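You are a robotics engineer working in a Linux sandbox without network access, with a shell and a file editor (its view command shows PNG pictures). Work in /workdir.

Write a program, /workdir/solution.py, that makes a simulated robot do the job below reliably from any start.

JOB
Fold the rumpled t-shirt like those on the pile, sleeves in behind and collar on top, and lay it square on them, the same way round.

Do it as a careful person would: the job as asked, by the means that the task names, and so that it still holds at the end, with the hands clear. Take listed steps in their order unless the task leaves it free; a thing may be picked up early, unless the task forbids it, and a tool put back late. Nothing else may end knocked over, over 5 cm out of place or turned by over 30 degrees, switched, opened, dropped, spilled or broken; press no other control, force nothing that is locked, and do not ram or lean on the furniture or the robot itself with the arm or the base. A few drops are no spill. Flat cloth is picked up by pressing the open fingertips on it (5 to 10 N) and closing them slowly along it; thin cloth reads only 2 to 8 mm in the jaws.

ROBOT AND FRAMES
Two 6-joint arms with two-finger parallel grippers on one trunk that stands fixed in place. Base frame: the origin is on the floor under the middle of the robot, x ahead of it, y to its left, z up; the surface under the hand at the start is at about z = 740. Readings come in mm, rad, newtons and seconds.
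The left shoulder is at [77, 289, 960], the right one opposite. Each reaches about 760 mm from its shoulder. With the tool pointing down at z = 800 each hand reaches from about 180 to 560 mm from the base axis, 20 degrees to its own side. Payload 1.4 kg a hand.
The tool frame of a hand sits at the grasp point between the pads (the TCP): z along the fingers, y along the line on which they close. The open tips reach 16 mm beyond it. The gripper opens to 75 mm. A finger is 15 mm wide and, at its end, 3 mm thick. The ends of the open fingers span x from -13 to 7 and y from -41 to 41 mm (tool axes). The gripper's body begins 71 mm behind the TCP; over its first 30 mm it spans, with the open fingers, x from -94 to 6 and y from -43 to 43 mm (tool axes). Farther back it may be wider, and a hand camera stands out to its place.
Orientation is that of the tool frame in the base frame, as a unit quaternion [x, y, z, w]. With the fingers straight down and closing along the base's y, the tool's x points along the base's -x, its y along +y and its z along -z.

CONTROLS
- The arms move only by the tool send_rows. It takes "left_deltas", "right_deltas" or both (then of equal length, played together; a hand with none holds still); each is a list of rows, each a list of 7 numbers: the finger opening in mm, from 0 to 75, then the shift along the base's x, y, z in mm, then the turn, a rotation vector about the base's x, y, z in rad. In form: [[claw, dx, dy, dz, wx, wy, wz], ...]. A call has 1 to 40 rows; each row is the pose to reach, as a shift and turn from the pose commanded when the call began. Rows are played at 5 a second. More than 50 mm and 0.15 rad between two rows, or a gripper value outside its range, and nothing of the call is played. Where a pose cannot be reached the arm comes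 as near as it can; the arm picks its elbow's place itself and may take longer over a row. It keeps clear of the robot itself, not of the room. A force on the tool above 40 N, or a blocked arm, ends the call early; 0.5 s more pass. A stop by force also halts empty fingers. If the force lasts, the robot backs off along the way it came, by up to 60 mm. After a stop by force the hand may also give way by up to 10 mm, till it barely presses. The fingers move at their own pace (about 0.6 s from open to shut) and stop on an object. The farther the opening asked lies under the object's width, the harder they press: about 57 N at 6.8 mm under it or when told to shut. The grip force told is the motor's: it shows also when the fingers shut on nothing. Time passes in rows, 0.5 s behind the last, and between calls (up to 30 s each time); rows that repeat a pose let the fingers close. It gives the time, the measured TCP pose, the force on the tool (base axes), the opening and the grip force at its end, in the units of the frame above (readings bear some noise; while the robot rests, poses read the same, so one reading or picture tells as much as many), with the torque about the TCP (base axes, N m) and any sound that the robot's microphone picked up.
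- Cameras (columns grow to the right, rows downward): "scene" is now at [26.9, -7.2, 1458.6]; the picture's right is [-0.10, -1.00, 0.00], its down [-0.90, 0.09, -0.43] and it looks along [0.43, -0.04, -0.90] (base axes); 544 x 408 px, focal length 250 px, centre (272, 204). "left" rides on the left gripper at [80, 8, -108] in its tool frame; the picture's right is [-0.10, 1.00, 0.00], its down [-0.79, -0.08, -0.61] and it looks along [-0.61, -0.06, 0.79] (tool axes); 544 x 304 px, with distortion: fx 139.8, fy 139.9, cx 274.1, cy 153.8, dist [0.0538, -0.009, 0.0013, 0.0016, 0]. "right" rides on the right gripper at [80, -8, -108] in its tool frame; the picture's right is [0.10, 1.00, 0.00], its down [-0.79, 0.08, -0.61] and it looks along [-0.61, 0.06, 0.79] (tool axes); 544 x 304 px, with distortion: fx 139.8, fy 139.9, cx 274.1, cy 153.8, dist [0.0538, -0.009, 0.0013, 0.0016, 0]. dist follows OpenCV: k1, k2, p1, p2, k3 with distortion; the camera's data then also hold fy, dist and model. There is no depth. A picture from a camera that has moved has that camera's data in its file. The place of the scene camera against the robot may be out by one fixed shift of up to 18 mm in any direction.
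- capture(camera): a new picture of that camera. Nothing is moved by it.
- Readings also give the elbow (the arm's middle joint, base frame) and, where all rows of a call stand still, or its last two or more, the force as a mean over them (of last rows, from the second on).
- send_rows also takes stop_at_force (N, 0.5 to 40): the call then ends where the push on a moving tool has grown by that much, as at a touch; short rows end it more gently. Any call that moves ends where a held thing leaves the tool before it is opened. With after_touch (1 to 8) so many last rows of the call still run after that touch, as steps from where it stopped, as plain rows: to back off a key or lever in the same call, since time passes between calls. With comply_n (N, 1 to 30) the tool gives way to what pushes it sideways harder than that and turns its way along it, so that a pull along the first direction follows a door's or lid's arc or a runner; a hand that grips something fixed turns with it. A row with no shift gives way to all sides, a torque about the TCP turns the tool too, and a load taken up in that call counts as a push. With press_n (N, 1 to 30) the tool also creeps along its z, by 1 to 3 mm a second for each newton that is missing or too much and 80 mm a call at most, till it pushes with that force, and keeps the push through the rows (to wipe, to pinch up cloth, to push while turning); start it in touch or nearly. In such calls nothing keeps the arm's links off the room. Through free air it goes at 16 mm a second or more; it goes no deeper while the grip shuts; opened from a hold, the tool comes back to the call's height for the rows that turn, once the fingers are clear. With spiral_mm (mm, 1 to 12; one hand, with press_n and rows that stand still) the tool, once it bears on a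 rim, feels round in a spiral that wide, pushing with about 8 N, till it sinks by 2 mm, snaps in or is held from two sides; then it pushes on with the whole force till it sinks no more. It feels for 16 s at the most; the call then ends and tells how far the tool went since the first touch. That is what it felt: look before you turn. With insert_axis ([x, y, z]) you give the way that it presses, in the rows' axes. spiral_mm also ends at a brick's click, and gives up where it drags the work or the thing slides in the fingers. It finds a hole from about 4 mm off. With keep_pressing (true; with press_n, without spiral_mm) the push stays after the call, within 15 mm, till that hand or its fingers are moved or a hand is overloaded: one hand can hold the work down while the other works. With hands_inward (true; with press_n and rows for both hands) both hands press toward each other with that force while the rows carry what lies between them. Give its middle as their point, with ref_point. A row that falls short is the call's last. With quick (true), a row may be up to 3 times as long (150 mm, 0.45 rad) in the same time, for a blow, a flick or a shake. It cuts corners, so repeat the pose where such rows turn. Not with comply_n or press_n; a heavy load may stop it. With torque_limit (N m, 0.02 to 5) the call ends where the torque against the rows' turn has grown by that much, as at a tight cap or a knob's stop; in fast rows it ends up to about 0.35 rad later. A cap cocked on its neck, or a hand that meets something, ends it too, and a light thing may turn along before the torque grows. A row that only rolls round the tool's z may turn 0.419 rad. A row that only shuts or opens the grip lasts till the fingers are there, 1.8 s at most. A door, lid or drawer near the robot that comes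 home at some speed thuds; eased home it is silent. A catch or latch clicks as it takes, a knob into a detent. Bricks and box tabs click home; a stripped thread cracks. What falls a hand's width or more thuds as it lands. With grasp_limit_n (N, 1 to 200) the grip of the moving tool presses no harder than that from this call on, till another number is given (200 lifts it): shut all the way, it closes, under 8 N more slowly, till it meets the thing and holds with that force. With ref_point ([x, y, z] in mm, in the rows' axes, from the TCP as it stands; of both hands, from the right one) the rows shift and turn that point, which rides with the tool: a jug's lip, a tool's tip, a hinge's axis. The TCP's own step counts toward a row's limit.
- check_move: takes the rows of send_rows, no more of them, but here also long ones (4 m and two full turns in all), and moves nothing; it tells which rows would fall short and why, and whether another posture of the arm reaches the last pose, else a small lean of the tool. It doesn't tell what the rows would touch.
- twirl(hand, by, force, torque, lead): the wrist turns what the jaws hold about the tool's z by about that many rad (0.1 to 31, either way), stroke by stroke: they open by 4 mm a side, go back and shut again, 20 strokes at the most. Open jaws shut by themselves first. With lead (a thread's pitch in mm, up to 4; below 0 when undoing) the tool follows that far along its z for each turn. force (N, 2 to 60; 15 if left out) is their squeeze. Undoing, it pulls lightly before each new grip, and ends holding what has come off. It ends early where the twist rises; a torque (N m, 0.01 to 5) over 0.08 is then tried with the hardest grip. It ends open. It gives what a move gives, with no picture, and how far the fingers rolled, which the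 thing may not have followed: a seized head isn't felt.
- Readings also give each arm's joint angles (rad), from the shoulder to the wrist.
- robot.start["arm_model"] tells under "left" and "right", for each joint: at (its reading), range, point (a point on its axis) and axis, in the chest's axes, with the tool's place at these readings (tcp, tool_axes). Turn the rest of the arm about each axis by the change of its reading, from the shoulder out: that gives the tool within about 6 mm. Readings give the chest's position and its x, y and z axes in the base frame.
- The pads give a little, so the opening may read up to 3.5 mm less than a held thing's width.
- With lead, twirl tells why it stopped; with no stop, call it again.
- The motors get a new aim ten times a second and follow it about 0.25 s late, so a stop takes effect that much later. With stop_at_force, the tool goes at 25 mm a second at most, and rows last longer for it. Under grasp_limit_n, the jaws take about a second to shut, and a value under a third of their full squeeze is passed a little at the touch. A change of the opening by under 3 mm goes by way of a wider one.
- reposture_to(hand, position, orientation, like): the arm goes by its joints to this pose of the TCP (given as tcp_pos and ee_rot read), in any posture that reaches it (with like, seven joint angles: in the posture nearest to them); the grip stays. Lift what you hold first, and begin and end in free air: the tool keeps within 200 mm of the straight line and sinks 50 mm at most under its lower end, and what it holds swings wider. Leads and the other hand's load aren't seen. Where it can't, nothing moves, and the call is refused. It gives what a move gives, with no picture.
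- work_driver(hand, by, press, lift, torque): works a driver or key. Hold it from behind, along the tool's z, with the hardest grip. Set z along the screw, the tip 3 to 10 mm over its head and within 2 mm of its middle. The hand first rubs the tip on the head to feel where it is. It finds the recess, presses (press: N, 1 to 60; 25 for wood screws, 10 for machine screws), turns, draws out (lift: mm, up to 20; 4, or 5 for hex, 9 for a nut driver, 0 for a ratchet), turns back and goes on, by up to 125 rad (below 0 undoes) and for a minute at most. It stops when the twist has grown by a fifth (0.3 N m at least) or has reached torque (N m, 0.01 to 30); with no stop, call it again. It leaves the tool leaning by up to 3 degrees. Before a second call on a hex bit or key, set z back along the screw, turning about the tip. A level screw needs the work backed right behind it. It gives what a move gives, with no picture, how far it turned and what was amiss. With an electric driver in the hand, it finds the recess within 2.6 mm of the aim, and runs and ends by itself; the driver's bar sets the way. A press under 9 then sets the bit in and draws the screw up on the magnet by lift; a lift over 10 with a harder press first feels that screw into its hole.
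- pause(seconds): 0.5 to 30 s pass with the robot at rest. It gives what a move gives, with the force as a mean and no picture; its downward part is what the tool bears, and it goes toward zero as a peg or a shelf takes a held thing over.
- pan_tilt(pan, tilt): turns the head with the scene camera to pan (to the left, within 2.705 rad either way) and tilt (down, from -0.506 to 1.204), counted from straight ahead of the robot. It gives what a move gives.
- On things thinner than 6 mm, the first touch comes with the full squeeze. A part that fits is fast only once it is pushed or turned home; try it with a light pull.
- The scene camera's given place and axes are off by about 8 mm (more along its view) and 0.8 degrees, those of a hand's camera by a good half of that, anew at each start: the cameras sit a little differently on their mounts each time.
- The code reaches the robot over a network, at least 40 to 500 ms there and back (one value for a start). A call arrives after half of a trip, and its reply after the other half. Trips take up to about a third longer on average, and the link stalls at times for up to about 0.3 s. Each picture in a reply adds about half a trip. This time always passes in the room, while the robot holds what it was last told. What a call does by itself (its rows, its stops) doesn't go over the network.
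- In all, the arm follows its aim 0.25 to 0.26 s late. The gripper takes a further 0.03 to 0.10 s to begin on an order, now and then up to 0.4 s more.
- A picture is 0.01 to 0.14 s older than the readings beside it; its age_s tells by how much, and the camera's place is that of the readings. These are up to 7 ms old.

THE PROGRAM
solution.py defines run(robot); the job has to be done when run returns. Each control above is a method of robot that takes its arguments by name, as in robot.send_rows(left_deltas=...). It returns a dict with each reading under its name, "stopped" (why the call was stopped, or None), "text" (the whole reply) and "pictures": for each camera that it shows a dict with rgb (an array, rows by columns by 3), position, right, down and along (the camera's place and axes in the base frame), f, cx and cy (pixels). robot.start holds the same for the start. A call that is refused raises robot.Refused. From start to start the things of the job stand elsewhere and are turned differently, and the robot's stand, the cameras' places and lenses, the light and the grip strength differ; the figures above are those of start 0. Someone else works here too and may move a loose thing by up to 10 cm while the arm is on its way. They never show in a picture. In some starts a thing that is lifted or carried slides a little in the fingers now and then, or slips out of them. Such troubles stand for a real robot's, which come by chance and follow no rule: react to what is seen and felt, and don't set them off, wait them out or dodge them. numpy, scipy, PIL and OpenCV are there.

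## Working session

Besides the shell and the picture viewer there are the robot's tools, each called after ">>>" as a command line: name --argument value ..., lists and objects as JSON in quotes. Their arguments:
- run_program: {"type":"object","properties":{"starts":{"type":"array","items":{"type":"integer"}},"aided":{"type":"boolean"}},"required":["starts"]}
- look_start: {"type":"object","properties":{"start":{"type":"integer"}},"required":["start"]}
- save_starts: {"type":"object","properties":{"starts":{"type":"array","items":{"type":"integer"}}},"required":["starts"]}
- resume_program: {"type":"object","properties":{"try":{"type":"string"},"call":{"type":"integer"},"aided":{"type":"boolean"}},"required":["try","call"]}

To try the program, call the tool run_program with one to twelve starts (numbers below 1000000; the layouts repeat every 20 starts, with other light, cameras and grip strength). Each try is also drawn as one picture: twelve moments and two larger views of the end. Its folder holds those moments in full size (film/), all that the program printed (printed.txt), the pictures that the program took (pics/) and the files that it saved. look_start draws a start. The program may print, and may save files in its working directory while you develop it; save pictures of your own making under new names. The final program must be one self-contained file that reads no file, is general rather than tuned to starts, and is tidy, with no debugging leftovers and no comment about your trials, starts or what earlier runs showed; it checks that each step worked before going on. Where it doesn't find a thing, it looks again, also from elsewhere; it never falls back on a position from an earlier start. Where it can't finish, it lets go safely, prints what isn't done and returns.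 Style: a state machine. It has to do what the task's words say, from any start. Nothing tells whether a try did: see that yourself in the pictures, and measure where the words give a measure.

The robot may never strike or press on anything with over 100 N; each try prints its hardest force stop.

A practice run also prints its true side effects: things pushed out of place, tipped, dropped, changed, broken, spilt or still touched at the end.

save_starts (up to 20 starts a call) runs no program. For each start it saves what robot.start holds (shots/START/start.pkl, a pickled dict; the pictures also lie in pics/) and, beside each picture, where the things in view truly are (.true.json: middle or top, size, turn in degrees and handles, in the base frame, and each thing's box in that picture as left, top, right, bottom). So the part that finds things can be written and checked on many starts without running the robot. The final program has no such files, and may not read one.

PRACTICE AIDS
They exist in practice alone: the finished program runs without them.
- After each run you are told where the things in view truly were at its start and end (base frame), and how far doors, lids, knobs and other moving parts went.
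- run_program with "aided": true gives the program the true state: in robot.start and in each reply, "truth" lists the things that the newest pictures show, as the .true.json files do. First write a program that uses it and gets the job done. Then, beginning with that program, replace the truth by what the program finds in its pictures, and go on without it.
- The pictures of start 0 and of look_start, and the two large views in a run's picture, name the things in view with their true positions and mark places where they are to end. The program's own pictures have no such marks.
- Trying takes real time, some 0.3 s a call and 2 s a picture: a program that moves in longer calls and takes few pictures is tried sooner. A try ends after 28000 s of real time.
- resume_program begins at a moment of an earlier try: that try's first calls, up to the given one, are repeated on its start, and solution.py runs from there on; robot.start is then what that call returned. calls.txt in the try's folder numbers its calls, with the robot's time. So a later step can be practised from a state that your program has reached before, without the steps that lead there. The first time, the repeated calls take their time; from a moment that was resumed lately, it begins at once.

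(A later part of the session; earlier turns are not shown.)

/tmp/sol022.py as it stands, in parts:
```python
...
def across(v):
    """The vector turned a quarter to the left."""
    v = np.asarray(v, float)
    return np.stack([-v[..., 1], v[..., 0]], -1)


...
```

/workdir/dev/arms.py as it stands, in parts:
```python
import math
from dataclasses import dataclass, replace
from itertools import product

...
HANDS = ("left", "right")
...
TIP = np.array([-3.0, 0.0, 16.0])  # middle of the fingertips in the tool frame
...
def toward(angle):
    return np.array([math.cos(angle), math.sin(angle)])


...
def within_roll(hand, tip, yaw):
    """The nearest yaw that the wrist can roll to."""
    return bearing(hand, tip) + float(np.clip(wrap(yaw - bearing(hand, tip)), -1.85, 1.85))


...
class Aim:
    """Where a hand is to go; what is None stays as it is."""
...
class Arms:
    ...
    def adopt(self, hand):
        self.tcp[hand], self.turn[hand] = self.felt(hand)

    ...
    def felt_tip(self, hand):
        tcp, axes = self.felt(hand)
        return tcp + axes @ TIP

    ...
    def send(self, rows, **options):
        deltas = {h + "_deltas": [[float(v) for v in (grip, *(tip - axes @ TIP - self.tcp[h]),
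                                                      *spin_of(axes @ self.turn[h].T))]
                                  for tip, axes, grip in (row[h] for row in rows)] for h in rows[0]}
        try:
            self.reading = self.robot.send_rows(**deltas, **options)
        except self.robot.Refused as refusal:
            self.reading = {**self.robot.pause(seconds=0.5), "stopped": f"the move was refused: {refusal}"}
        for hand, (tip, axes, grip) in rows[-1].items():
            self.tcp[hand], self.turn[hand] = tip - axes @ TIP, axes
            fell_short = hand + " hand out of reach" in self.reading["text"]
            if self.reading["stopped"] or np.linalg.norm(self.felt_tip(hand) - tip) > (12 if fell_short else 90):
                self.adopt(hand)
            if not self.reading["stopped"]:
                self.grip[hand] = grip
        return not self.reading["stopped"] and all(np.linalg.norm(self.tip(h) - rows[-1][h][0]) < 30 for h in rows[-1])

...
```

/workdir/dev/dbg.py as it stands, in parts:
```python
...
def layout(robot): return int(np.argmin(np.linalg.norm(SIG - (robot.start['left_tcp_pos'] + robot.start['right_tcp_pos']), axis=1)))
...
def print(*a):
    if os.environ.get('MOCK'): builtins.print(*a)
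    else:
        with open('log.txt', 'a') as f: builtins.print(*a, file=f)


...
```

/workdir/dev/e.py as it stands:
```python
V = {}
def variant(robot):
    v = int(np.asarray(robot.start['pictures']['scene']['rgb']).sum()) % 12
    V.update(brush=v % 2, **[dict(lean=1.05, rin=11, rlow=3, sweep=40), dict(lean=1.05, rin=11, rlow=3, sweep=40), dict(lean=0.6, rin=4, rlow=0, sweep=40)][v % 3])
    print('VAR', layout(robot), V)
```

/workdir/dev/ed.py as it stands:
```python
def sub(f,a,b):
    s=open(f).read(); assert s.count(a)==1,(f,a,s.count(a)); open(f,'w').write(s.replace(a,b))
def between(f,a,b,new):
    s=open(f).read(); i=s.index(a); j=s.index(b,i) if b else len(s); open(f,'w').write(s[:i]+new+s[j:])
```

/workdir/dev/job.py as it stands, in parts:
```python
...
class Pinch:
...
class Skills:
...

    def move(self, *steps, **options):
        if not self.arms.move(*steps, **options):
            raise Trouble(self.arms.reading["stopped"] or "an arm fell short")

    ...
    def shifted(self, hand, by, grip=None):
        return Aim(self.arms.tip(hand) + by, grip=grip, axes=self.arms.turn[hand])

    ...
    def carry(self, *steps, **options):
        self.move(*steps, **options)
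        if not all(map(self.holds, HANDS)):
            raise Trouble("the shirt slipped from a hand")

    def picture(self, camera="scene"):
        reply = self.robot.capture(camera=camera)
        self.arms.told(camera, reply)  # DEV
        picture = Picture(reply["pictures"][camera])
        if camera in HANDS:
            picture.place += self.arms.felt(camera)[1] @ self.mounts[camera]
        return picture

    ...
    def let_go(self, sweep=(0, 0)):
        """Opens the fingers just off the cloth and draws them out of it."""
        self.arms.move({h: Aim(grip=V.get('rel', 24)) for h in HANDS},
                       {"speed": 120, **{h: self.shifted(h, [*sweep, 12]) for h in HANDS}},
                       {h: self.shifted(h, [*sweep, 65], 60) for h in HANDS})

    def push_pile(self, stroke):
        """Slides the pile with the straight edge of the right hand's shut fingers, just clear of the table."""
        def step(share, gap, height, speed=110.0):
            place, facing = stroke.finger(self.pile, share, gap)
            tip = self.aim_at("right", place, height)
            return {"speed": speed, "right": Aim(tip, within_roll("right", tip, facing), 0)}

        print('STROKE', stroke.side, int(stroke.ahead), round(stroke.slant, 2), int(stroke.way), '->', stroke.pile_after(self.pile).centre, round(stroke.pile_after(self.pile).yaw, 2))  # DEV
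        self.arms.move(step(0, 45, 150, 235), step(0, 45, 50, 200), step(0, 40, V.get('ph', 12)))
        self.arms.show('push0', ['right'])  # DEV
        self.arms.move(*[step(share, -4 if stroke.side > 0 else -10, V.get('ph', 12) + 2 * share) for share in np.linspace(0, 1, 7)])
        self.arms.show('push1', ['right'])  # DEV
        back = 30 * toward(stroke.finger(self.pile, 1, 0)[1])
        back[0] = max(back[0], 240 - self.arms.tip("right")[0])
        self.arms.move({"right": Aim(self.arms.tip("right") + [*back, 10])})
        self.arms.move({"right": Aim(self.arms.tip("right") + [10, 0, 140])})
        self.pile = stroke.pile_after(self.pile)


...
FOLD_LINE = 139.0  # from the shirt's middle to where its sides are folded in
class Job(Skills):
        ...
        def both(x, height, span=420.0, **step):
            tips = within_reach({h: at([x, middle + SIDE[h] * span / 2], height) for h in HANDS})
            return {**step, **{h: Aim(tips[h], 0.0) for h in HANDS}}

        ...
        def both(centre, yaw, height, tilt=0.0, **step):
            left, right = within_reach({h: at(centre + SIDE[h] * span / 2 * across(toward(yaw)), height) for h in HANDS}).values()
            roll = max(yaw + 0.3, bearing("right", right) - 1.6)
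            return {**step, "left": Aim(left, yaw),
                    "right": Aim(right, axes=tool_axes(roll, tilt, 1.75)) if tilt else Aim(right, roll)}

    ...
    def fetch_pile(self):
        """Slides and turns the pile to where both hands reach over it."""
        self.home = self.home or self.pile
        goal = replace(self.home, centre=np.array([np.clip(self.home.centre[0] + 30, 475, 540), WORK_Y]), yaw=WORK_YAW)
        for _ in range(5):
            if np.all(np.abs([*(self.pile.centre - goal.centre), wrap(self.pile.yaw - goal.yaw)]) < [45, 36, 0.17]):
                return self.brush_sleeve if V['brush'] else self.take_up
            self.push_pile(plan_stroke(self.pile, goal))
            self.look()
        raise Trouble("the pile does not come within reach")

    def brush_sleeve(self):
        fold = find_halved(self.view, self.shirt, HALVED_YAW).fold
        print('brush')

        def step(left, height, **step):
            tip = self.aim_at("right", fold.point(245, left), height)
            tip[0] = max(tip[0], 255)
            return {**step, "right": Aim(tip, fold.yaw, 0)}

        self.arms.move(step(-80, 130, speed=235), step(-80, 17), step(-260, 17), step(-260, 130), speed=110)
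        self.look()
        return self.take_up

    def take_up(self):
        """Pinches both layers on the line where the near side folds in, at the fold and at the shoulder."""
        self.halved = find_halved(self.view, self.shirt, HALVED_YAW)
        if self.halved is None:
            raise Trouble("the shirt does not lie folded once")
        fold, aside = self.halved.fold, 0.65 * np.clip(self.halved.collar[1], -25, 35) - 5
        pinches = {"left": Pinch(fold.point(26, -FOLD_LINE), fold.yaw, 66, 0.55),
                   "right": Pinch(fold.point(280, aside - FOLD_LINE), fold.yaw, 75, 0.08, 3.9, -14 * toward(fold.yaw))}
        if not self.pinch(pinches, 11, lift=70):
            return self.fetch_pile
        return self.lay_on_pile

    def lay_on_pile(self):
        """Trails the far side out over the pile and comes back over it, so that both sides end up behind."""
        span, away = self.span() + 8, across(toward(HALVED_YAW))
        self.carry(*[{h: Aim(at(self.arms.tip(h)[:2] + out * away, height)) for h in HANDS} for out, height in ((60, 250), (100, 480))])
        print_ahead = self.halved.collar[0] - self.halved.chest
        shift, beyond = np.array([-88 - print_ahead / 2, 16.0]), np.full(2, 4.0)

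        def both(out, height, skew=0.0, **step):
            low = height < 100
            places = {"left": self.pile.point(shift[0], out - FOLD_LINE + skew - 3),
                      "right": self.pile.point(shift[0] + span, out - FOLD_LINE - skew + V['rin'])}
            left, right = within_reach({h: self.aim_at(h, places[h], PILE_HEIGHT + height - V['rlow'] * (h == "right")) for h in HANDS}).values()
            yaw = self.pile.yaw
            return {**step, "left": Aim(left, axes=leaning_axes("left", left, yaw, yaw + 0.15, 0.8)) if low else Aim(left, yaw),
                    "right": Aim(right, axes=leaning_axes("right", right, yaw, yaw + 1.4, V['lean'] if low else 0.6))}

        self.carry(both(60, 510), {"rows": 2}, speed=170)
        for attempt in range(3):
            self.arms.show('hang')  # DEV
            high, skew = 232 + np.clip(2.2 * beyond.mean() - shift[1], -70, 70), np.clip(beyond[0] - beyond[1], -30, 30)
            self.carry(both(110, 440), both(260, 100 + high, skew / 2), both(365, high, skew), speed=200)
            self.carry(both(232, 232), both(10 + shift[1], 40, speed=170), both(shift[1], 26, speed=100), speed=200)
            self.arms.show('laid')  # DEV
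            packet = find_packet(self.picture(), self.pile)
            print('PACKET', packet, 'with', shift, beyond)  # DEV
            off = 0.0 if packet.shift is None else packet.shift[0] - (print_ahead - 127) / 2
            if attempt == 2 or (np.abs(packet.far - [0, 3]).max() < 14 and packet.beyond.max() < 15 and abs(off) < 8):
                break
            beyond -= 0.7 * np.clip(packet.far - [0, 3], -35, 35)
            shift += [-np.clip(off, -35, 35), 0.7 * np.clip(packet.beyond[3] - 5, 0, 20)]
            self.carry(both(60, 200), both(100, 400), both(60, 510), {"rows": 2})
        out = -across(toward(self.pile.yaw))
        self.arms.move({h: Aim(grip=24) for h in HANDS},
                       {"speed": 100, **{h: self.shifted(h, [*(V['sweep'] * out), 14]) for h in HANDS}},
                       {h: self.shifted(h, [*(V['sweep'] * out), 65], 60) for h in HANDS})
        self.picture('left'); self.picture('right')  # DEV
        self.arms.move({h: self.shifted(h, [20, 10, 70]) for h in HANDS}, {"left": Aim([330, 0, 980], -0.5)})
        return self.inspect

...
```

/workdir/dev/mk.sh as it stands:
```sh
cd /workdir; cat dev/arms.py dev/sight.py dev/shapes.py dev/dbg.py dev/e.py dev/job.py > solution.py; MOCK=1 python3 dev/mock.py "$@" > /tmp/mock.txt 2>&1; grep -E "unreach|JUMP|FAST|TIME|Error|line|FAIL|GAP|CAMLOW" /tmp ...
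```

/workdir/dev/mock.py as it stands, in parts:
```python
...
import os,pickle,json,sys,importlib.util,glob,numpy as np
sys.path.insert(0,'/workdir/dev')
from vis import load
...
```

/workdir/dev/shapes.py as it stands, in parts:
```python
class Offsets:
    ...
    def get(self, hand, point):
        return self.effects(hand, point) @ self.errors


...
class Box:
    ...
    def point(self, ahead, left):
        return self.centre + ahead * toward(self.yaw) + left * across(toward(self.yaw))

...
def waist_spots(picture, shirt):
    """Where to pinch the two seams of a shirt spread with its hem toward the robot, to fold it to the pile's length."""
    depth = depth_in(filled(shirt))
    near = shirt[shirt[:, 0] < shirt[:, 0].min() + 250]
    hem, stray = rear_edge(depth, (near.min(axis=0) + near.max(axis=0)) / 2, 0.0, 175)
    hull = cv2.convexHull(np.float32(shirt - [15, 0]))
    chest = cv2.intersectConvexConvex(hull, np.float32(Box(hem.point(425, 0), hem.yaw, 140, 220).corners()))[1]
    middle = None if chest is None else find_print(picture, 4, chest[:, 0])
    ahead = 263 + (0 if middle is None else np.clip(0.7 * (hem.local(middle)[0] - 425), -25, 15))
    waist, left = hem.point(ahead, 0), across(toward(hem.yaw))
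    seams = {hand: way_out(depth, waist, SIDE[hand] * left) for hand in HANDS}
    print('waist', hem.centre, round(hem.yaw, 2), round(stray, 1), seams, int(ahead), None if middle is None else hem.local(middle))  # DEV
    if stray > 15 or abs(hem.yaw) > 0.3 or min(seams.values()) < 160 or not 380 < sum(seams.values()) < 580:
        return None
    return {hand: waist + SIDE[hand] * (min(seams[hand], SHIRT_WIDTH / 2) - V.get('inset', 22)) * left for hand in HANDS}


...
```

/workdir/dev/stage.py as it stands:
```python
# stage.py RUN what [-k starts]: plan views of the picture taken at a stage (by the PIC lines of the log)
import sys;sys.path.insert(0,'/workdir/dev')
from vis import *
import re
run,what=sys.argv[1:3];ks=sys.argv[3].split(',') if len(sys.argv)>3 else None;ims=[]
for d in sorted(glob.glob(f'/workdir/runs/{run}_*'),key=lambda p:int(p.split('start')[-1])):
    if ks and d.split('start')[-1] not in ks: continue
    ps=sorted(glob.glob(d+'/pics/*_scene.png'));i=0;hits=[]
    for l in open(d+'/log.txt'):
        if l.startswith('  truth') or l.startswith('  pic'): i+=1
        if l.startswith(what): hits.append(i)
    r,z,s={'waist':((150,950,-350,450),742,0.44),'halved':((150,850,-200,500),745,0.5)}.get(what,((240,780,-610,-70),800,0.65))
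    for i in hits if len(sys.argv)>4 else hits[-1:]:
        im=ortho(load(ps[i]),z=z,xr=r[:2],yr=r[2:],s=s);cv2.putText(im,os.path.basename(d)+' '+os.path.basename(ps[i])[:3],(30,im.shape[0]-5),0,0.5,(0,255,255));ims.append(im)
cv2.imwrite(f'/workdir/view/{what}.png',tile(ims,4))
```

```bash
cd /workdir && cp dev/job.py dev/job025.py && cat > /tmp/p.py <<'EOF'
import sys;sys.path.insert(0,'/workdir/dev')
from ed import *
J='/workdir/dev/job.py';A='/workdir/dev/arms.py';S='/workdir/dev/shapes.py'
between(J,"    def brush_sleeve(self):","    def take_up(self):","")
sub(J,"return self.brush_sleeve if V['brush'] else self.take_up","return self.take_up")
sub(J,"V.get('rel', 24)","24")
sub(S,"V.get('inset', 22)","22")
sub(J,"0.65 * np.clip(self.halved.collar[1], -25, 35) - 5","0.65 * np.clip(self.halved.collar[1], -25, 22) - V['aside']")
sub(J,"Pinch(fold.point(26, -FOLD_LINE), fold.yaw, 66, 0.55)","Pinch(fold.point(26, V['lin'] - FOLD_LINE), fold.yaw, 66, 0.55)")
sub(J,"np.array([-88 - print_ahead / 2, 16.0])","np.array([-121 - 0.35 * print_ahead, 16.0])")
sub(J,"+ V['rin'])","+ 12)")
sub(J,"V['rlow'] *","3 *")
sub(J,"V['lean'] if low","1.05 if low")
sub(J,"self.carry(both(110, 440), both(260, 100 + high, skew / 2), both(365, high, skew), speed=200)",
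 "self.carry(*([both(60, 450), both(170, 350, skew / 2)] if V['path'] else [both(110, 440), both(260, 100 + high, skew / 2)]), both(365, high, skew), speed=200)")
sub(J,"packet.shift[0] - (print_ahead - 127) / 2","packet.shift[0] - 13")
sub(J,"np.abs(packet.far - [0, 3]).max() < 14","np.abs(packet.far + 1).max() < 13")
sub(J,"np.clip(packet.far - [0, 3], -35, 35)","np.clip(packet.far + 1, -35, 35)")
between(J,"        out = -across(toward(self.pile.yaw))\n","        self.picture('left')",'''        out = -across(toward(self.pile.yaw))
        sweep = {h: out * np.clip((self.arms.tip(h)[0] - 278) / -out[0], 0, 40) for h in HANDS}
        self.arms.move({h: Aim(grip=24) for h in HANDS},
                       {"speed": 100, **{h: self.shifted(h, [*sweep[h], 14]) for h in HANDS}},
                       {h: self.shifted(h, [*sweep[h], 65], 60) for h in HANDS})
''')
sub(J,'Aim(tip, within_roll("right", tip, facing), 0)}','Aim(tip, within_roll("right", tip, facing), 4)}')
sub(J,"self.arms.move(step(0, 45, 150, 235), step(0, 45, 50, 200), step(0, 40, V.get('ph', 12)))","height = 19 if stroke.side > 0 else 14  # an arm that draws in sags more\n        self.arms.move(step(0, 45, 150, 235), step(0, 45, 55, 200), step(0, 40, height, 70))")
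sub(J,"V.get('ph', 12) + 2 * share","height")
sub(J,"np.clip(self.home.centre[0] + 30, 475, 540)","np.clip(self.home.centre[0] + 30, 490, 540)")
between(A,"        for hand, (tip, axes, grip) in rows[-1].items():","    def move(self",'''        short = re.search(r"(left|right) hand out of reach.*?row (\\d+)", self.reading["text"])
        for hand, (tip, axes, grip) in rows[min(int(short[2]), len(rows)) - 1 if short else -1].items():
            self.tcp[hand], self.turn[hand] = tip - axes @ TIP, axes
            if self.reading["stopped"] or np.linalg.norm(self.felt_tip(hand) - tip) > (12 if short and short[1] == hand else 90):
                self.adopt(hand)
            if not self.reading["stopped"]:
                self.grip[hand] = grip
        return not self.reading["stopped"] and all(np.linalg.norm(self.tip(h) - rows[-1][h][0]) < 30 for h in rows[-1])

''')
sub(A,"import math\n","import math\nimport re\n")
open('/workdir/dev/e.py','w').write('''V = {}
def variant(robot):
    v = int(np.asarray(robot.start['pictures']['scene']['rgb']).sum()) % 12
    V.update(path=int(v % 4 > 0), **[dict(lin=9, aside=9), dict(lin=9, aside=9), dict(lin=5, aside=14)][v % 3])
    print('VAR', layout(robot), V)
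''')
EOF
python3 /tmp/p.py && sh dev/mk.sh 16 17; grep -h "out of reach" runs/0*/log.txt | cut -c1-250 | sort | uniq | head -20
```

```text
  CAMLOW left 762 [668.7  85.8 755. ]
  CAMLOW left 772 [668.7  85.8 775. ]
  GAP 16 [3 1 9] [661.1 357.1 827. ] [255. 266. 827.]
TIME 184.7
  CAMLOW left 747 [691.8  65.9 755. ]
  CAMLOW left 757 [691.8  65.9 775. ]
  GAP 16 [3 1 9] [666.9 358.5 827. ] [255. 266. 827.]
TIME 185.69999999999993
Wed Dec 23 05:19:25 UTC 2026
  NOTE ["left hand out of reach, approached as far as the arm can: row 1 (row 1: the arm can't take that pose from this posture; short by 37.0 mm and 0.122 rad)", "right hand out of reach, approached as far as the arm can: row 1 (row 1: the arm can't
  NOTE ["left hand out of reach, approached as far as the arm can: row 1 (row 1: the arm can't take that pose from this posture; short by 40.0 mm and 0.052 rad)", "right hand out of reach, approached as far as the arm can: row 1 (row 1: the arm can't
  NOTE ["left hand out of reach, approached as far as the arm can: row 1 (row 1: the arm can't take that pose from this posture; short by 92.0 mm and 0.175 rad)", "right hand out of reach, approached as far as the arm can: row 1 (row 1: the arm can't
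  NOTE ["left hand out of reach, approached as far as the arm can: row 1 (row 1: the arm would meet the robot's body; short by 30.0 mm and 0.122 rad)"]
  NOTE ["left hand out of reach, approached as far as the arm can: row 1 (row 1: the arm would meet the robot's body; short by 32.0 mm and 0.122 rad)"]
  NOTE ["left hand out of reach, approached as far as the arm can: row 10 (row 10: the arm would meet the robot's body; short by 10.0 mm and 0.0 rad)"]
  NOTE ["left hand out of reach, approached as far as the arm can: row 10 (row 10: the arm would meet the robot's body; short by 12.0 mm and 0.0 rad)"]
  NOTE ["left hand out of reach, approached as far as the arm can: row 10 (row 10: the arm would meet the robot's body; short by 13.0 mm and 0.0 rad)"]
  NOTE ["left hand out of reach, approached as far as the arm can: row 10 (row 10: the arm would meet the robot's body; short by 14.0 mm and 0.0 rad)"]
  NOTE ["left hand out of reach, approached as far as the arm can: row 10 (row 10: the arm would meet the robot's body; short by 15.0 mm and 0.0 rad)"]
  NOTE ["left hand out of reach, approached as far as the arm can: row 10 (row 10: the arm would meet the robot's body; short by 16.0 mm and 0.0 rad)"]
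  NOTE ["left hand out of reach, approached as far as the arm can: row 10 (row 10: the arm would meet the robot's body; short by 17.0 mm and 0.0 rad)"]
  NOTE ["left hand out of reach, approached as far as the arm can: row 10 (row 10: the arm would meet the robot's body; short by 18.0 mm and 0.0 rad)"]
  NOTE ["left hand out of reach, approached as far as the arm can: row 10 (row 10: the arm would meet the robot's body; short by 18.0 mm and 0.017 rad)"]
  NOTE ["left hand out of reach, approached as far as the arm can: row 10 (row 10: the arm would meet the robot's body; short by 20.0 mm and 0.017 rad)"]
  NOTE ["left hand out of reach, approached as far as the arm can: row 10 (row 10: the arm would meet the robot's body; short by 27.0 mm and 0.0 rad)"]
  NOTE ["left hand out of reach, approached as far as the arm can: row 10 (row 10: the arm would meet the robot's body; short by 30.0 mm and 0.0 rad)"]
  NOTE ["left hand out of reach, approached as far as the arm can: row 10 (row 10: the arm would meet the robot's body; short by 31.0 mm and 0.0 rad)"]
  NOTE ["left hand out of reach, approached as far as the arm can: row 10 (row 10: the arm would meet the robot's body; short by 32.0 mm and 0.0 rad)"]
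  NOTE ["left hand out of reach, approached as far as the arm can: row 13 (row 13: the arm would meet the robot's body; short by 16.0 mm and 0.0 rad)"]
```

```bash
cd /workdir && grep -ho "out of reach[^]]*" runs/0*/log.txt | sed -E 's/[0-9.]+/N/g' | sort | uniq -c | sort -rn | cut -c1-400 | head; grep -n -B1 -A1 "reach" runs/025_start57/calls.txt | cut -c1-300
```

```text
     55 out of reach, approached as far as the arm can: row N (row N: the arm would meet the robot's body; short by N mm and N rad)"
     42 out of reach, approached as far as the arm can: row N (row N: the arm would meet the other arm; short by N mm and N rad)'
     14 out of reach, approached as far as the arm can: row N (row N: the arm is stretched; short by N mm and N rad)'
      5 out of reach, approached as far as the arm can: row N (row N: joint N at its end (N is at the shoulder); short by N mm and N rad)'
      4 out of reach, approached as far as the arm can: row N (row N: the arm would meet the other arm; short by N mm and N rad)', 'right hand out of reach, approached as far as the arm can: row N (row N: the arm would meet the other arm; short by N mm and N rad)'
      3 out of reach, approached as far as the arm can: row N (row N: the arm can't take that pose from this posture; short by N mm and N rad)", "right hand out of reach, approached as far as the arm can: row N (row N: the arm can't take that pose from this posture; short by N mm and N rad)"
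      2 out of reach, approached as far as the arm can: row N (row N: the arm would meet the other arm; short by N mm and N rad)', 'right hand out of reach, approached as far as the arm can: row N (row N: the arm would meet the other arm; short by N mm and N rad)', 'stopped in row N (left hand): the arm was blocked (arm near the other arm); the commanded pose is now the measured one'
      2 out of reach, approached as far as the arm can: row N (row N: the arm is stretched; short by N mm and N rad)', 'right hand out of reach, approached as far as the arm can: row N (row N: the arm is stretched; short by N mm and N rad)'
      1 out of reach, approached as far as the arm can: row N (row N: the arm would meet the other arm; short by N mm and N rad)', 'the left forearm leant on something, up to N N'
      1 out of reach, approached as far as the arm can: row N (row N: the arm would meet the other arm; short by N mm and N rad)', 'stopped in row N (left hand): the held thing left the tool; the commanded pose is now the measured one'
```

```bash
cd /workdir && cat > /tmp/p.py <<'EOF'
import sys;sys.path.insert(0,'/workdir/dev')
from ed import *
A='/workdir/dev/arms.py'
between(A,"        short = re.search(","                self.adopt(hand)\n            if not",'''        short = dict(re.findall(r"(left|right) hand out of reach.*?row (\\d+)", self.reading["text"]))
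        played = min([len(rows), *map(int, short.values())])  # a row that falls short is the call's last
        for hand, (tip, axes, grip) in rows[played - 1].items():
            self.tcp[hand], self.turn[hand] = tip - axes @ TIP, axes
            if self.reading["stopped"] or np.linalg.norm(self.felt_tip(hand) - tip) > (12 if hand in short else 90):
''')
EOF
python3 /tmp/p.py && sh dev/mk.sh 16
```

```text
  CAMLOW left 762 [668.7  85.8 755. ]
  CAMLOW left 772 [668.7  85.8 775. ]
  GAP 16 [3 1 9] [661.1 357.1 827. ] [255. 266. 827.]
TIME 184.7
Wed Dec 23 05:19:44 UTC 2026
```

>>> run_program --starts '[64,65,66,67,68,69,70,71,72,73,74,75]' --aided true

```text
start 64: the program ran to its end; ended at 160 s after 68 calls; force stops 0; side effects: none; picture: runs/026_start64/film.png
truly, at the start (base frame, mm): blue t-shirt middle [421.0, 9.0, 753.0], its own corners (two of the hem, then the upper outer ends) [[653.0, 118.0, 742.0], [579.0, -314.0, 742.0], [253.0, -68.0, 741.0], [305.0, -68.0, 751.0]], the middle of its top edge [315.0, 179.0, 747.0], 46% lying open
truly, at the end (base frame, mm): blue t-shirt middle [486.0, -523.0, 792.0], its own corners (two of the hem, then the upper outer ends) [[600.0, -507.0, 792.0], [586.0, -582.0, 793.0], [574.0, -496.0, 797.0], [533.0, -547.0, 780.0]], the middle of its top edge [671.0, -498.0, 781.0], 29% lying open; folded blue t-shirt middle [517.0, -516.0, 769.0], turned -88.0 degrees; folded blue t-shirt middle [521.0, -519.0, 749.0], turned -92.0 degrees

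start 65: the program ran to its end; ended at 190 s after 74 calls; force stops 0; side effects: none; picture: runs/026_start65/film.png
truly, at the start (base frame, mm): blue t-shirt middle [402.0, 6.0, 753.0], its own corners (two of the hem, then the upper outer ends) [[633.0, 118.0, 742.0], [564.0, -315.0, 742.0], [235.0, -73.0, 741.0], [288.0, -72.0, 751.0]], the middle of its top edge [294.0, 175.0, 747.0], 46% lying open
truly, at the end (base frame, mm): blue t-shirt middle [399.0, -528.0, 789.0], its own corners (two of the hem, then the upper outer ends) [[342.0, -590.0, 781.0], [323.0, -465.0, 792.0], [569.0, -499.0, 780.0], [472.0, -547.0, 780.0]], the middle of its top edge [611.0, -431.0, 781.0], 33% lying open; folded blue t-shirt middle [467.0, -514.0, 769.0], turned -67.0 degrees; folded blue t-shirt middle [465.0, -524.0, 749.0], turned -70.0 degrees

start 66: the program ran to its end; ended at 201 s after 78 calls; force stops 0; side effects: none; picture: runs/026_start66/film.png
truly, at the start (base frame, mm): blue t-shirt middle [374.0, 7.0, 753.0], its own corners (two of the hem, then the upper outer ends) [[605.0, 119.0, 742.0], [537.0, -314.0, 742.0], [207.0, -73.0, 741.0], [260.0, -71.0, 751.0]], the middle of its top edge [266.0, 175.0, 747.0], 46% lying open; folded blue t-shirt middle [422.0, -524.0, 769.0], turned -87.0 degrees; folded blue t-shirt middle [427.0, -530.0, 749.0], turned -90.0 degrees
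truly, at the end (base frame, mm): blue t-shirt middle [396.0, -531.0, 793.0], its own corners (two of the hem, then the upper outer ends) [[558.0, -423.0, 782.0], [479.0, -497.0, 787.0], [461.0, -472.0, 798.0], [425.0, -526.0, 780.0]], the middle of its top edge [574.0, -522.0, 783.0], 28% lying open; folded blue t-shirt middle [428.0, -523.0, 769.0], turned -83.0 degrees; folded blue t-shirt middle [430.0, -519.0, 749.0], turned -87.0 degrees

start 67: the program ran to its end; ended at 154 s after 68 calls; force stops 0; side effects: none; picture: runs/026_start67/film.png
truly, at the start (base frame, mm): blue t-shirt middle [475.0, 52.0, 753.0], its own corners (two of the hem, then the upper outer ends) [[710.0, 153.0, 742.0], [624.0, -276.0, 742.0], [305.0, -21.0, 741.0], [357.0, -22.0, 751.0]], the middle of its top edge [374.0, 224.0, 747.0], 45% lying open
truly, at the end (base frame, mm): blue t-shirt middle [474.0, -474.0, 790.0], its own corners (two of the hem, then the upper outer ends) [[607.0, -419.0, 781.0], [611.0, -488.0, 785.0], [553.0, -401.0, 791.0], [507.0, -513.0, 780.0]], the middle of its top edge [660.0, -474.0, 781.0], 29% lying open; folded blue t-shirt middle [490.0, -478.0, 769.0], turned -87.0 degrees; folded blue t-shirt middle [494.0, -481.0, 749.0], turned -91.0 degrees

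start 68: the program ran to its end; ended at 97 s after 41 calls; force stops 0; side effects: shirt pile was pushed out of place; work shirt is still touched; picture: runs/026_start68/film.png
truly, at the start (base frame, mm): blue t-shirt middle [445.0, 0.0, 753.0], its own corners (two of the hem, then the upper outer ends) [[680.0, 104.0, 742.0], [597.0, -326.0, 742.0], [276.0, -74.0, 741.0], [328.0, -74.0, 751.0]], the middle of its top edge [343.0, 172.0, 747.0], 45% lying open; folded blue t-shirt middle [467.0, -541.0, 769.0], turned -92.0 degrees; folded blue t-shirt middle [472.0, -553.0, 749.0], turned -95.0 degrees
truly, at the end (base frame, mm): blue t-shirt middle [300.0, 414.0, 791.0], its own corners (two of the hem, then the upper outer ends) [[358.0, 534.0, 742.0], [343.0, 219.0, 741.0], [385.0, 233.0, 760.0], [248.0, 533.0, 741.0]], the middle of its top edge [497.0, 433.0, 742.0], 33% lying open; folded blue t-shirt middle [522.0, -345.0, 769.0], turned -149.0 degrees

start 69: the program ran to its end; ended at 172 s after 72 calls; force stops 0; side effects: none; picture: runs/026_start69/film.png
truly, at the start (base frame, mm): blue t-shirt middle [395.0, 51.0, 753.0], its own corners (two of the hem, then the upper outer ends) [[626.0, 163.0, 742.0], [558.0, -270.0, 742.0], [228.0, -28.0, 741.0], [281.0, -27.0, 751.0]], the middle of its top edge [287.0, 220.0, 747.0], 46% lying open
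truly, at the end (base frame, mm): blue t-shirt middle [453.0, -478.0, 792.0], its own corners (two of the hem, then the upper outer ends) [[591.0, -429.0, 781.0], [577.0, -512.0, 781.0], [557.0, -439.0, 790.0], [517.0, -519.0, 785.0]], the middle of its top edge [627.0, -477.0, 781.0], 28% lying open; folded blue t-shirt middle [470.0, -474.0, 769.0], turned -89.0 degrees; folded blue t-shirt middle [473.0, -479.0, 749.0], turned -93.0 degrees

start 70: the program ran to its end; ended at 176 s after 71 calls; force stops 0; side effects: none; picture: runs/026_start70/film.png
truly, at the start (base frame, mm): blue t-shirt middle [377.0, 112.0, 753.0], its own corners (two of the hem, then the upper outer ends) [[596.0, 245.0, 742.0], [569.0, -192.0, 742.0], [218.0, 16.0, 741.0], [270.0, 23.0, 751.0]], the middle of its top edge [253.0, 269.0, 747.0], 45% lying open; folded blue t-shirt middle [419.0, -412.0, 769.0], turned -96.0 degrees; folded blue t-shirt middle [423.0, -425.0, 749.0], turned -99.0 degrees
truly, at the end (base frame, mm): blue t-shirt middle [409.0, -417.0, 795.0], its own corners (two of the hem, then the upper outer ends) [[537.0, -385.0, 783.0], [517.0, -424.0, 793.0], [492.0, -387.0, 799.0], [430.0, -489.0, 784.0]], the middle of its top edge [586.0, -447.0, 781.0], 26% lying open; folded blue t-shirt middle [442.0, -429.0, 769.0], turned -98.0 degrees; folded blue t-shirt middle [445.0, -431.0, 749.0], turned -100.0 degrees

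start 71: the program ran to its end; ended at 149 s after 66 calls; force stops 0; side effects: none; picture: runs/026_start71/film.png
truly, at the start (base frame, mm): blue t-shirt middle [431.0, 34.0, 753.0], its own corners (two of the hem, then the upper outer ends) [[674.0, 115.0, 742.0], [550.0, -306.0, 742.0], [255.0, -23.0, 741.0], [307.0, -28.0, 751.0]], the middle of its top edge [346.0, 215.0, 747.0], 46% lying open
truly, at the end (base frame, mm): blue t-shirt middle [450.0, -548.0, 793.0], its own corners (two of the hem, then the upper outer ends) [[573.0, -478.0, 781.0], [559.0, -573.0, 792.0], [550.0, -513.0, 789.0], [500.0, -551.0, 780.0]], the middle of its top edge [630.0, -514.0, 781.0], 28% lying open; folded blue t-shirt middle [480.0, -542.0, 769.0], turned -82.0 degrees; folded blue t-shirt middle [483.0, -536.0, 749.0], turned -85.0 degrees

start 72: the program ran to its end; ended at 171 s after 70 calls; force stops 0; side effects: none; picture: runs/026_start72/film.png
truly, at the start (base frame, mm): blue t-shirt middle [459.0, 47.0, 753.0], its own corners (two of the hem, then the upper outer ends) [[696.0, 147.0, 742.0], [605.0, -282.0, 742.0], [288.0, -23.0, 741.0], [341.0, -25.0, 751.0]], the middle of its top edge [360.0, 221.0, 747.0], 46% lying open
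truly, at the end (base frame, mm): blue t-shirt middle [513.0, -492.0, 791.0], its own corners (two of the hem, then the upper outer ends) [[646.0, -426.0, 781.0], [644.0, -511.0, 791.0], [579.0, -418.0, 790.0], [546.0, -525.0, 780.0]], the middle of its top edge [692.0, -480.0, 782.0], 28% lying open; folded blue t-shirt middle [528.0, -490.0, 769.0], turned -83.0 degrees; folded blue t-shirt middle [528.0, -487.0, 749.0], turned -89.0 degrees

start 73: the program ran to its end; ended at 163 s after 68 calls; force stops 0; side effects: none; picture: runs/026_start73/film.png
truly, at the start (base frame, mm): blue t-shirt middle [364.0, 24.0, 753.0], its own corners (two of the hem, then the upper outer ends) [[599.0, 127.0, 742.0], [514.0, -303.0, 742.0], [194.0, -49.0, 741.0], [246.0, -50.0, 751.0]], the middle of its top edge [262.0, 197.0, 747.0], 46% lying open; folded blue t-shirt middle [445.0, -521.0, 769.0], turned -84.0 degrees; folded blue t-shirt middle [450.0, -523.0, 749.0], turned -86.0 degrees
truly, at the end (base frame, mm): blue t-shirt middle [418.0, -532.0, 792.0], its own corners (two of the hem, then the upper outer ends) [[511.0, -459.0, 790.0], [535.0, -541.0, 793.0], [512.0, -479.0, 788.0], [478.0, -550.0, 780.0]], the middle of its top edge [596.0, -453.0, 781.0], 31% lying open; folded blue t-shirt middle [448.0, -516.0, 769.0], turned -74.0 degrees; folded blue t-shirt middle [449.0, -516.0, 749.0], turned -78.0 degrees

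start 74: the program ran to its end; ended at 195 s after 71 calls; force stops 0; side effects: none; picture: runs/026_start74/film.png
truly, at the start (base frame, mm): blue t-shirt middle [411.0, 14.0, 753.0], its own corners (two of the hem, then the upper outer ends) [[651.0, 105.0, 742.0], [544.0, -320.0, 742.0], [237.0, -50.0, 741.0], [290.0, -54.0, 751.0]], the middle of its top edge [318.0, 191.0, 747.0], 46% lying open
truly, at the end (base frame, mm): blue t-shirt middle [469.0, -544.0, 792.0], its own corners (two of the hem, then the upper outer ends) [[592.0, -507.0, 781.0], [580.0, -590.0, 794.0], [549.0, -492.0, 800.0], [532.0, -555.0, 780.0]], the middle of its top edge [653.0, -522.0, 781.0], 30% lying open; folded blue t-shirt middle [485.0, -544.0, 769.0], turned -80.0 degrees; folded blue t-shirt middle [488.0, -538.0, 749.0], turned -84.0 degrees

start 75: the program ran to its end; ended at 182 s after 68 calls; force stops 0; side effects: none; picture: runs/026_start75/film.png
truly, at the start (base frame, mm): blue t-shirt middle [364.0, -59.0, 753.0], its own corners (two of the hem, then the upper outer ends) [[601.0, 40.0, 742.0], [510.0, -388.0, 742.0], [193.0, -129.0, 741.0], [246.0, -131.0, 751.0]], the middle of its top edge [265.0, 115.0, 747.0], 46% lying open; folded blue t-shirt middle [404.0, -613.0, 769.0], turned -95.0 degrees; folded blue t-shirt middle [408.0, -628.0, 749.0], turned -97.0 degrees
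truly, at the end (base frame, mm): blue t-shirt middle [382.0, -595.0, 793.0], its own corners (two of the hem, then the upper outer ends) [[494.0, -556.0, 782.0], [495.0, -621.0, 785.0], [468.0, -532.0, 789.0], [399.0, -630.0, 780.0]], the middle of its top edge [564.0, -561.0, 781.0], 28% lying open; folded blue t-shirt middle [411.0, -591.0, 769.0], turned -84.0 degrees; folded blue t-shirt middle [415.0, -589.0, 749.0], turned -87.0 degrees
```

```bash
cd /workdir; python3 dev/lay.py 026 1; python3 dev/stage.py 026 FINAL; python3 dev/stage.py 026 halved; grep -hE "^push" runs/026_*/log.txt | cut -c1-56 | paste - - ; tail -22 runs/026_start68/log.txt | cut -c1-250
```

```text
64 1path1,lin9,aside9 pf 160 L 358,18 
   held L -190,-125 R 60,-125 4.7 neck 132,6 far -27,-16 bey -44,-15,-2,-3 cr 7 sh -8,5
   held L -168,-123 R 83,-124 4.7 neck 155,11 far -14,-13 bey -26,-10,-10,-2 cr 5 sh 9,11
   FINAL neck 155,13 hem 84,8 68,-67 slv 58,19 15,-30 top 823 corn -191,121 -198,-118 119,-145 160,125 far -14,-13 bey -29,-9,-10,-1 cr 5 sh 8,11 
65 0path0,lin5,aside14 pf 175 L 385,-12 
   held L -199,-126 R 51,-128 4.8 neck 119,17 far -14,-14 bey -44,-11,77,4 cr 10 sh -24,8
   held L -163,-123 R 86,-128 4.8 neck 156,19 far 2,-1 bey -21,4,66,4 cr 8 sh 10,12
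   held L -159,-124 R 90,-127 4.7 neck 163,20 far 1,-3 bey -14,2,57,3 cr 8 sh 11,10
   FINAL neck 164,20 hem -145,-20 -115,107 slv 99,-26 -8,-32 top 826 corn -173,-136 -247,145 147,-139 149,144 far 1,-4 bey -14,2,55,12 cr 13 sh 9,11 
66 11path1,lin9,aside9 pf 145 L 348,56 
   held L -181,-127 R 54,-124 7.7 neck 148,-25 far -19,-14 bey -29,-12,-6,5 cr 11 sh 11,-36
   held L -180,-124 R 54,-121 7.3 neck 146,-18 far -1,-9 bey -32,0,-7,0 cr 11 sh 7,-32
   FINAL neck 145,-17 hem 140,84 54,20 slv 39,47 -4,-2 top 823 corn -170,137 -205,-117 123,-144 147,106 far -1,-9 bey -34,0,-6,5 cr 12 sh 4,-32 
67 8path0,lin5,aside14 pf 146 L 365,8 
   held L -187,-122 R 79,-117 7.0 neck 148,-6 far 5,-1 bey -28,8,-6,3 cr 10 sh -4,-14
   held L -170,-120 R 96,-117 6.4 neck 169,-7 far 4,1 bey -8,7,-7,4 cr 11 sh 10,-14
   FINAL neck 170,-5 hem 121,54 121,-16 slv 68,74 14,-34 top 813 corn -178,-127 -180,138 135,-144 153,128 far 4,2 bey -13,7,-4,4 cr 12 sh 9,-13 
68 5path1,lin9,aside9 pf 45 L 206,-18 FAIL take_up the shirt does not lie folded on 
69 1path1,lin5,aside14 pf 137 L 353,24 
   held L -164,-137 R 84,-124 5.7 neck 155,-14 far -23,-14 bey -18,-14,-8,6 cr 7 sh 13,-12
   held L -166,-134 R 85,-121 5.7 neck 154,-9 far -24,-14 bey -19,-13,-8,4 cr 6 sh 12,-12
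   held L -162,-136 R 88,-122 5.6 neck 157,-6 far -13,-4 bey -12,-3,-8,3 cr 5 sh 16,-8
   FINAL neck 157,-6 hem 122,42 107,-39 slv 88,33 47,-46 top 820 corn -179,119 -191,-121 130,-163 144,119 far -13,-4 bey -16,-2,-7,7 cr 5 sh 14,-7 
70 10path1,lin9,aside9 pf 142 L 365,-4 right held thing left the tool; the commanded 
   held L -175,-128 R 73,-101 4.3 neck 144,1 far -14,-6 bey -32,-6,-2,-1 cr 6 sh 9,15
   FINAL neck 144,2 hem 88,57 74,15 slv 44,49 -3,-61 top 830 corn -185,-136 -197,109 135,138 165,-77 far -12,-7 bey -32,-5,-3,0 cr 6 sh 8,17 
71 14path1,lin9,aside9 pf 155 L 376,12 
   held L -168,-124 R 71,-108 5.4 neck 151,6 far -12,-1 bey -19,-1,-4,3 cr 8 sh 13,-6
   FINAL neck 151,6 hem 102,50 74,-42 slv 73,19 18,-10 top 822 corn -181,-132 -188,109 131,-132 148,115 far -12,-1 bey -25,-1,-3,3 cr 10 sh 10,-5 
72 3path0,lin9,aside9 pf 142 L 368,6 
   held L -175,-131 R 74,-120 5.8 neck 147,-10 far 3,-2 bey -19,5,-6,3 cr 6 sh -2,-15
   held L -161,-128 R 88,-120 5.8 neck 162,-7 far 5,1 bey -4,7,-6,2 cr 6 sh 10,-16
   FINAL neck 163,-6 hem 125,51 112,-32 slv 59,69 12,-34 top 817 corn -168,146 -175,-132 141,-141 148,122 far 7,2 bey -2,8,-4,3 cr 6 sh 11,-14 
73 5path0,lin5,aside14 pf 159 L 382,10 
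   held L -181,-126 R 63,-121 5.4 neck 151,15 far -9,1 bey -21,3,8,6 cr 4 sh 1,-6
   held L -169,-125 R 75,-119 5.4 neck 159,19 far -11,7 bey -10,7,0,4 cr 5 sh 12,-4
   FINAL neck 159,19 hem 77,36 78,-49 slv 71,17 19,-41 top 815 corn -193,-144 -208,109 136,-132 146,139 far -11,7 bey -12,7,0,9 cr 5 sh 11,-3 
74 3path0,lin5,aside14 pf 157 L 383,8 left held thing left the tool; the commanded  
   held L -183,-133 R 89,-120 6.0 neck 176,-15 far -6,1 bey 13,4,-6,4 cr 10 sh 23,-12
   held L -194,-131 R 80,-119 5.9 neck 166,-10 far -1,2 bey 3,6,-6,3 cr 9 sh 8,-9
   FINAL neck 169,-8 hem 111,18 87,-61 slv 72,40 45,-19 top 818 corn -177,132 -192,-124 131,-151 163,121 far 0,2 bey 2,6,-6,4 cr 10 sh 9,-9 
75 15path1,lin5,aside14 pf 145 L 362,0 
   held L -189,-126 R 66,-122 5.5 neck 125,13 far -23,-16 bey -44,-14,3,-1 cr 6 sh -16,0
   held L -162,-124 R 95,-123 5.5 neck 156,15 far -8,-4 bey -26,-2,-7,0 cr 7 sh 12,2
   FINAL neck 155,15 hem 85,26 80,-39 slv 62,54 -16,-37 top 821 corn -168,-143 -204,117 140,-131 149,121 far -7,-5 bey -26,-1,-6,0 cr 9 sh 12,2 
push0 r [ 442 -699  754] err [ 0 -1 -5] F [-6  6  0] ope	push1 r [ 407 -402  754] err [ -4  -6 -11] F [ 1 -2  0] 
push0 r [ 637 -157  759] err [-7 -9 -8] F [-7 -2  1] ope	push1 r [ 397 -362  759] err [ -6  -1 -11] F [3 1 0] ope
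push0 r [ 426 -725  754] err [ 1 -2 -3] F [-5  7  3] ope	push1 r [ 337 -341  754] err [-2 -7 -8] F [-3  0  2] ope
push0 r [ 595 -124  759] err [-12  -9  -7] F [0 0 0] ope	push1 r [ 299 -424  759] err [-11  -2 -10] F [-2  5  4] 
push0 r [ 354 -706  754] err [ 0 -2 -5] F [-4  6  1] ope	push1 r [ 334 -351  754] err [ 0 -8 -8] F [-3  0  1] ope
push0 r [ 607 -149  759] err [ -7 -11 -10] F [-6 -2  4] 	push1 r [ 318 -385  759] err [ -5   0 -14] F [3 2 0] ope
push0 r [ 400 -656  754] err [ 0 -2 -4] F [-6  6  1] ope	push1 r [ 372 -364  754] err [-3 -7 -9] F [ 1 -2 -2] ope
push0 r [ 618 -132  759] err [-5 -6 -7] F [-3  0  2] ope	push1 r [ 375 -327  759] err [ -5   1 -10] F [ 2  1 -1] 
push0 r [ 429 -726  754] err [ 0 -3 -3] F [-2  2  1] ope	push1 r [ 371 -379  754] err [-2 -7 -7] F [ 1 -2 -1] ope
push0 r [ 352 -646  754] err [ 0 -3 -4] F [0 0 1] open 4	push1 r [ 343 -351  754] err [-2 -7 -6] F [ 1 -1 -1] ope
push0 r [ 601 -157  759] err [ 0 -3 -7] F [-2  0  1] ope	push1 r [ 347 -323  759] err [  2   2 -11] F [ 3  1 -1] 
push0 r [ 497 -231  759] err [ 1 -6 -2] F [0 0 2] open 3	push1 r [ 499 -306  759] err [ 5 -1 -6] F [-5  1  1] ope
push0 r [ 283 -594  754] err [ 0 -4 -2] F [0 0 2] open 4	push1 r [ 339 -311  754] err [-3 -6 -7] F [-3  0  2] ope
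push0 r [ 620 -114  759] err [-1 -1  0] F [-7 -2  0] ope	push1 r [ 326 -255  759] err [-2  4 -6] F [ 3  2 -1] ope
push0 r [ 432 -737  754] err [ 0  0 -3] F [-4  5  1] ope	push1 r [ 368 -385  754] err [-3 -5 -8] F [ 1 -3  0] ope
push0 r [ 613 -154  759] err [-1  0  0] F [-7  0  2] ope	push1 r [ 343 -417  759] err [-4  9 -3] F [2 2 0] open 4
push0 r [ 445 -673  754] err [ 0  0 -5] F [-4  3  2] ope	push1 r [ 409 -369  754] err [-2 -6 -9] F [ 3 -3 -2] ope
push0 r [ 649 -140  759] err [ 0 -4 -5] F [0 0 2] open 3	push1 r [ 399 -344  759] err [ -3   2 -12] F [ 3  2 -1] 
push0 r [ 390 -713  754] err [ 0 -3 -1] F [0 0 2] open 3	push1 r [ 340 -348  754] err [-5 -7 -7] F [ 0 -2 -3] ope
push0 r [ 593 -144  759] err [-2 -4 -8] F [-7 -1  1] ope	push1 r [ 307 -398  759] err [ -2   5 -10] F [ 2  1 -1] 
push0 r [ 432 -743  754] err [-3  0  0] F [-5  5  1] ope	push1 r [ 368 -376  754] err [-5 -3 -3] F [ 3 -1 -3] ope
push0 r [ 625 -166  759] err [-4 -1  0] F [-8 -1  0] ope	push1 r [ 341 -422  759] err [-5  7 -3] F [2 2 1] open 3
push0 r [ 350 -782  754] err [ 1 -2 -4] F [-3  8  1] ope	push1 r [ 343 -408  754] err [-2 -7 -6] F [ 0 -2  0] ope
push0 r [ 612 -201  759] err [-8 -7 -8] F [-3 -1  1] ope	push1 r [ 301 -452  759] err [ -7   3 -12] F [1 2 0] ope
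press r [ 523 -192  755] err [-5 -3 -4] F [2 0 0] open 59.8 0.1
closed l [526 161 741] err [0 0 0] F [ 5 -2 10] open 6.8 7.2
closed r [ 515 -188  741] err [0 0 0] F [3 2 9] open 3.2 39.4
up l [546 157 775] err [-1  2 -8] F [-2  0 -1] open 4.4 57.8
up r [ 523 -192  775] err [ 0 -2 -9] F [ 7  1 -2] open 3.2 39.0
hang l [ 680  -86 1180] err [-6 -9 -5] F [-12   2   0] open 4.2 58.4
hang r [ 294 -214 1180] err [13 -6  3] F [ 5  2 -5] open 3.1 38.0
hang span 406
  GAP 16 [3 1 9] [651.1 354.9 827. ] [255. 266. 827.]
  truth [[358, 534, 742], [343, 219, 741], [385, 233, 760], [248, 533, 741]] neck [497, 433, 742] top 997.0 corners [[496, 516, 742], [237, 568, 826], [122, 279, 745], [400, 217, 742]] centre [300.0, 414.0, 791.0]
  PILE [([467, -541, 769], -2.0), ([472, -553, 749], -5.0)]
LOOK [ 466.1 -561.4] -0.07 t 80.5
STROKE -1 -21 0.39 233 -> [ 497.2 -338.4] -0.99
push0 r [ 429 -726  754] err [ 0 -3 -3] F [-2  2  1] open 4.9 0.1
push1 r [ 371 -379  754] err [-2 -7 -7] F [ 1 -2 -1] open 4.9 0.1
  truth [[358, 534, 742], [343, 219, 741], [385, 233, 760], [248, 533, 741]] neck [497, 433, 742] top 997.0 corners [[496, 516, 742], [237, 569, 827], [122, 279, 744], [400, 217, 742]] centre [300.0, 414.0, 791.0]
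  PILE [([522, -345, 769], -59.0)]
LOOK [ 520.6 -359. ] -1.05 t 96.0
halved [302.3 440.7] 0.02 stray 78.5 print 45 collar [205.6 -18. ] -0.14 6.6 chest 160 seams [292.0, 251.0]
FAIL take_up the shirt does not lie folded once
  truth [[358, 534, 742], [343, 219, 741], [385, 233, 760], [248, 533, 741]] neck [497, 433, 742] top 997.0 corners [[496, 516, 742], [237, 569, 827], [122, 279, 744], [400, 217, 742]] centre [300.0, 414.0, 791.0]
  PILE [([522, -345, 769], -59.0)]
```

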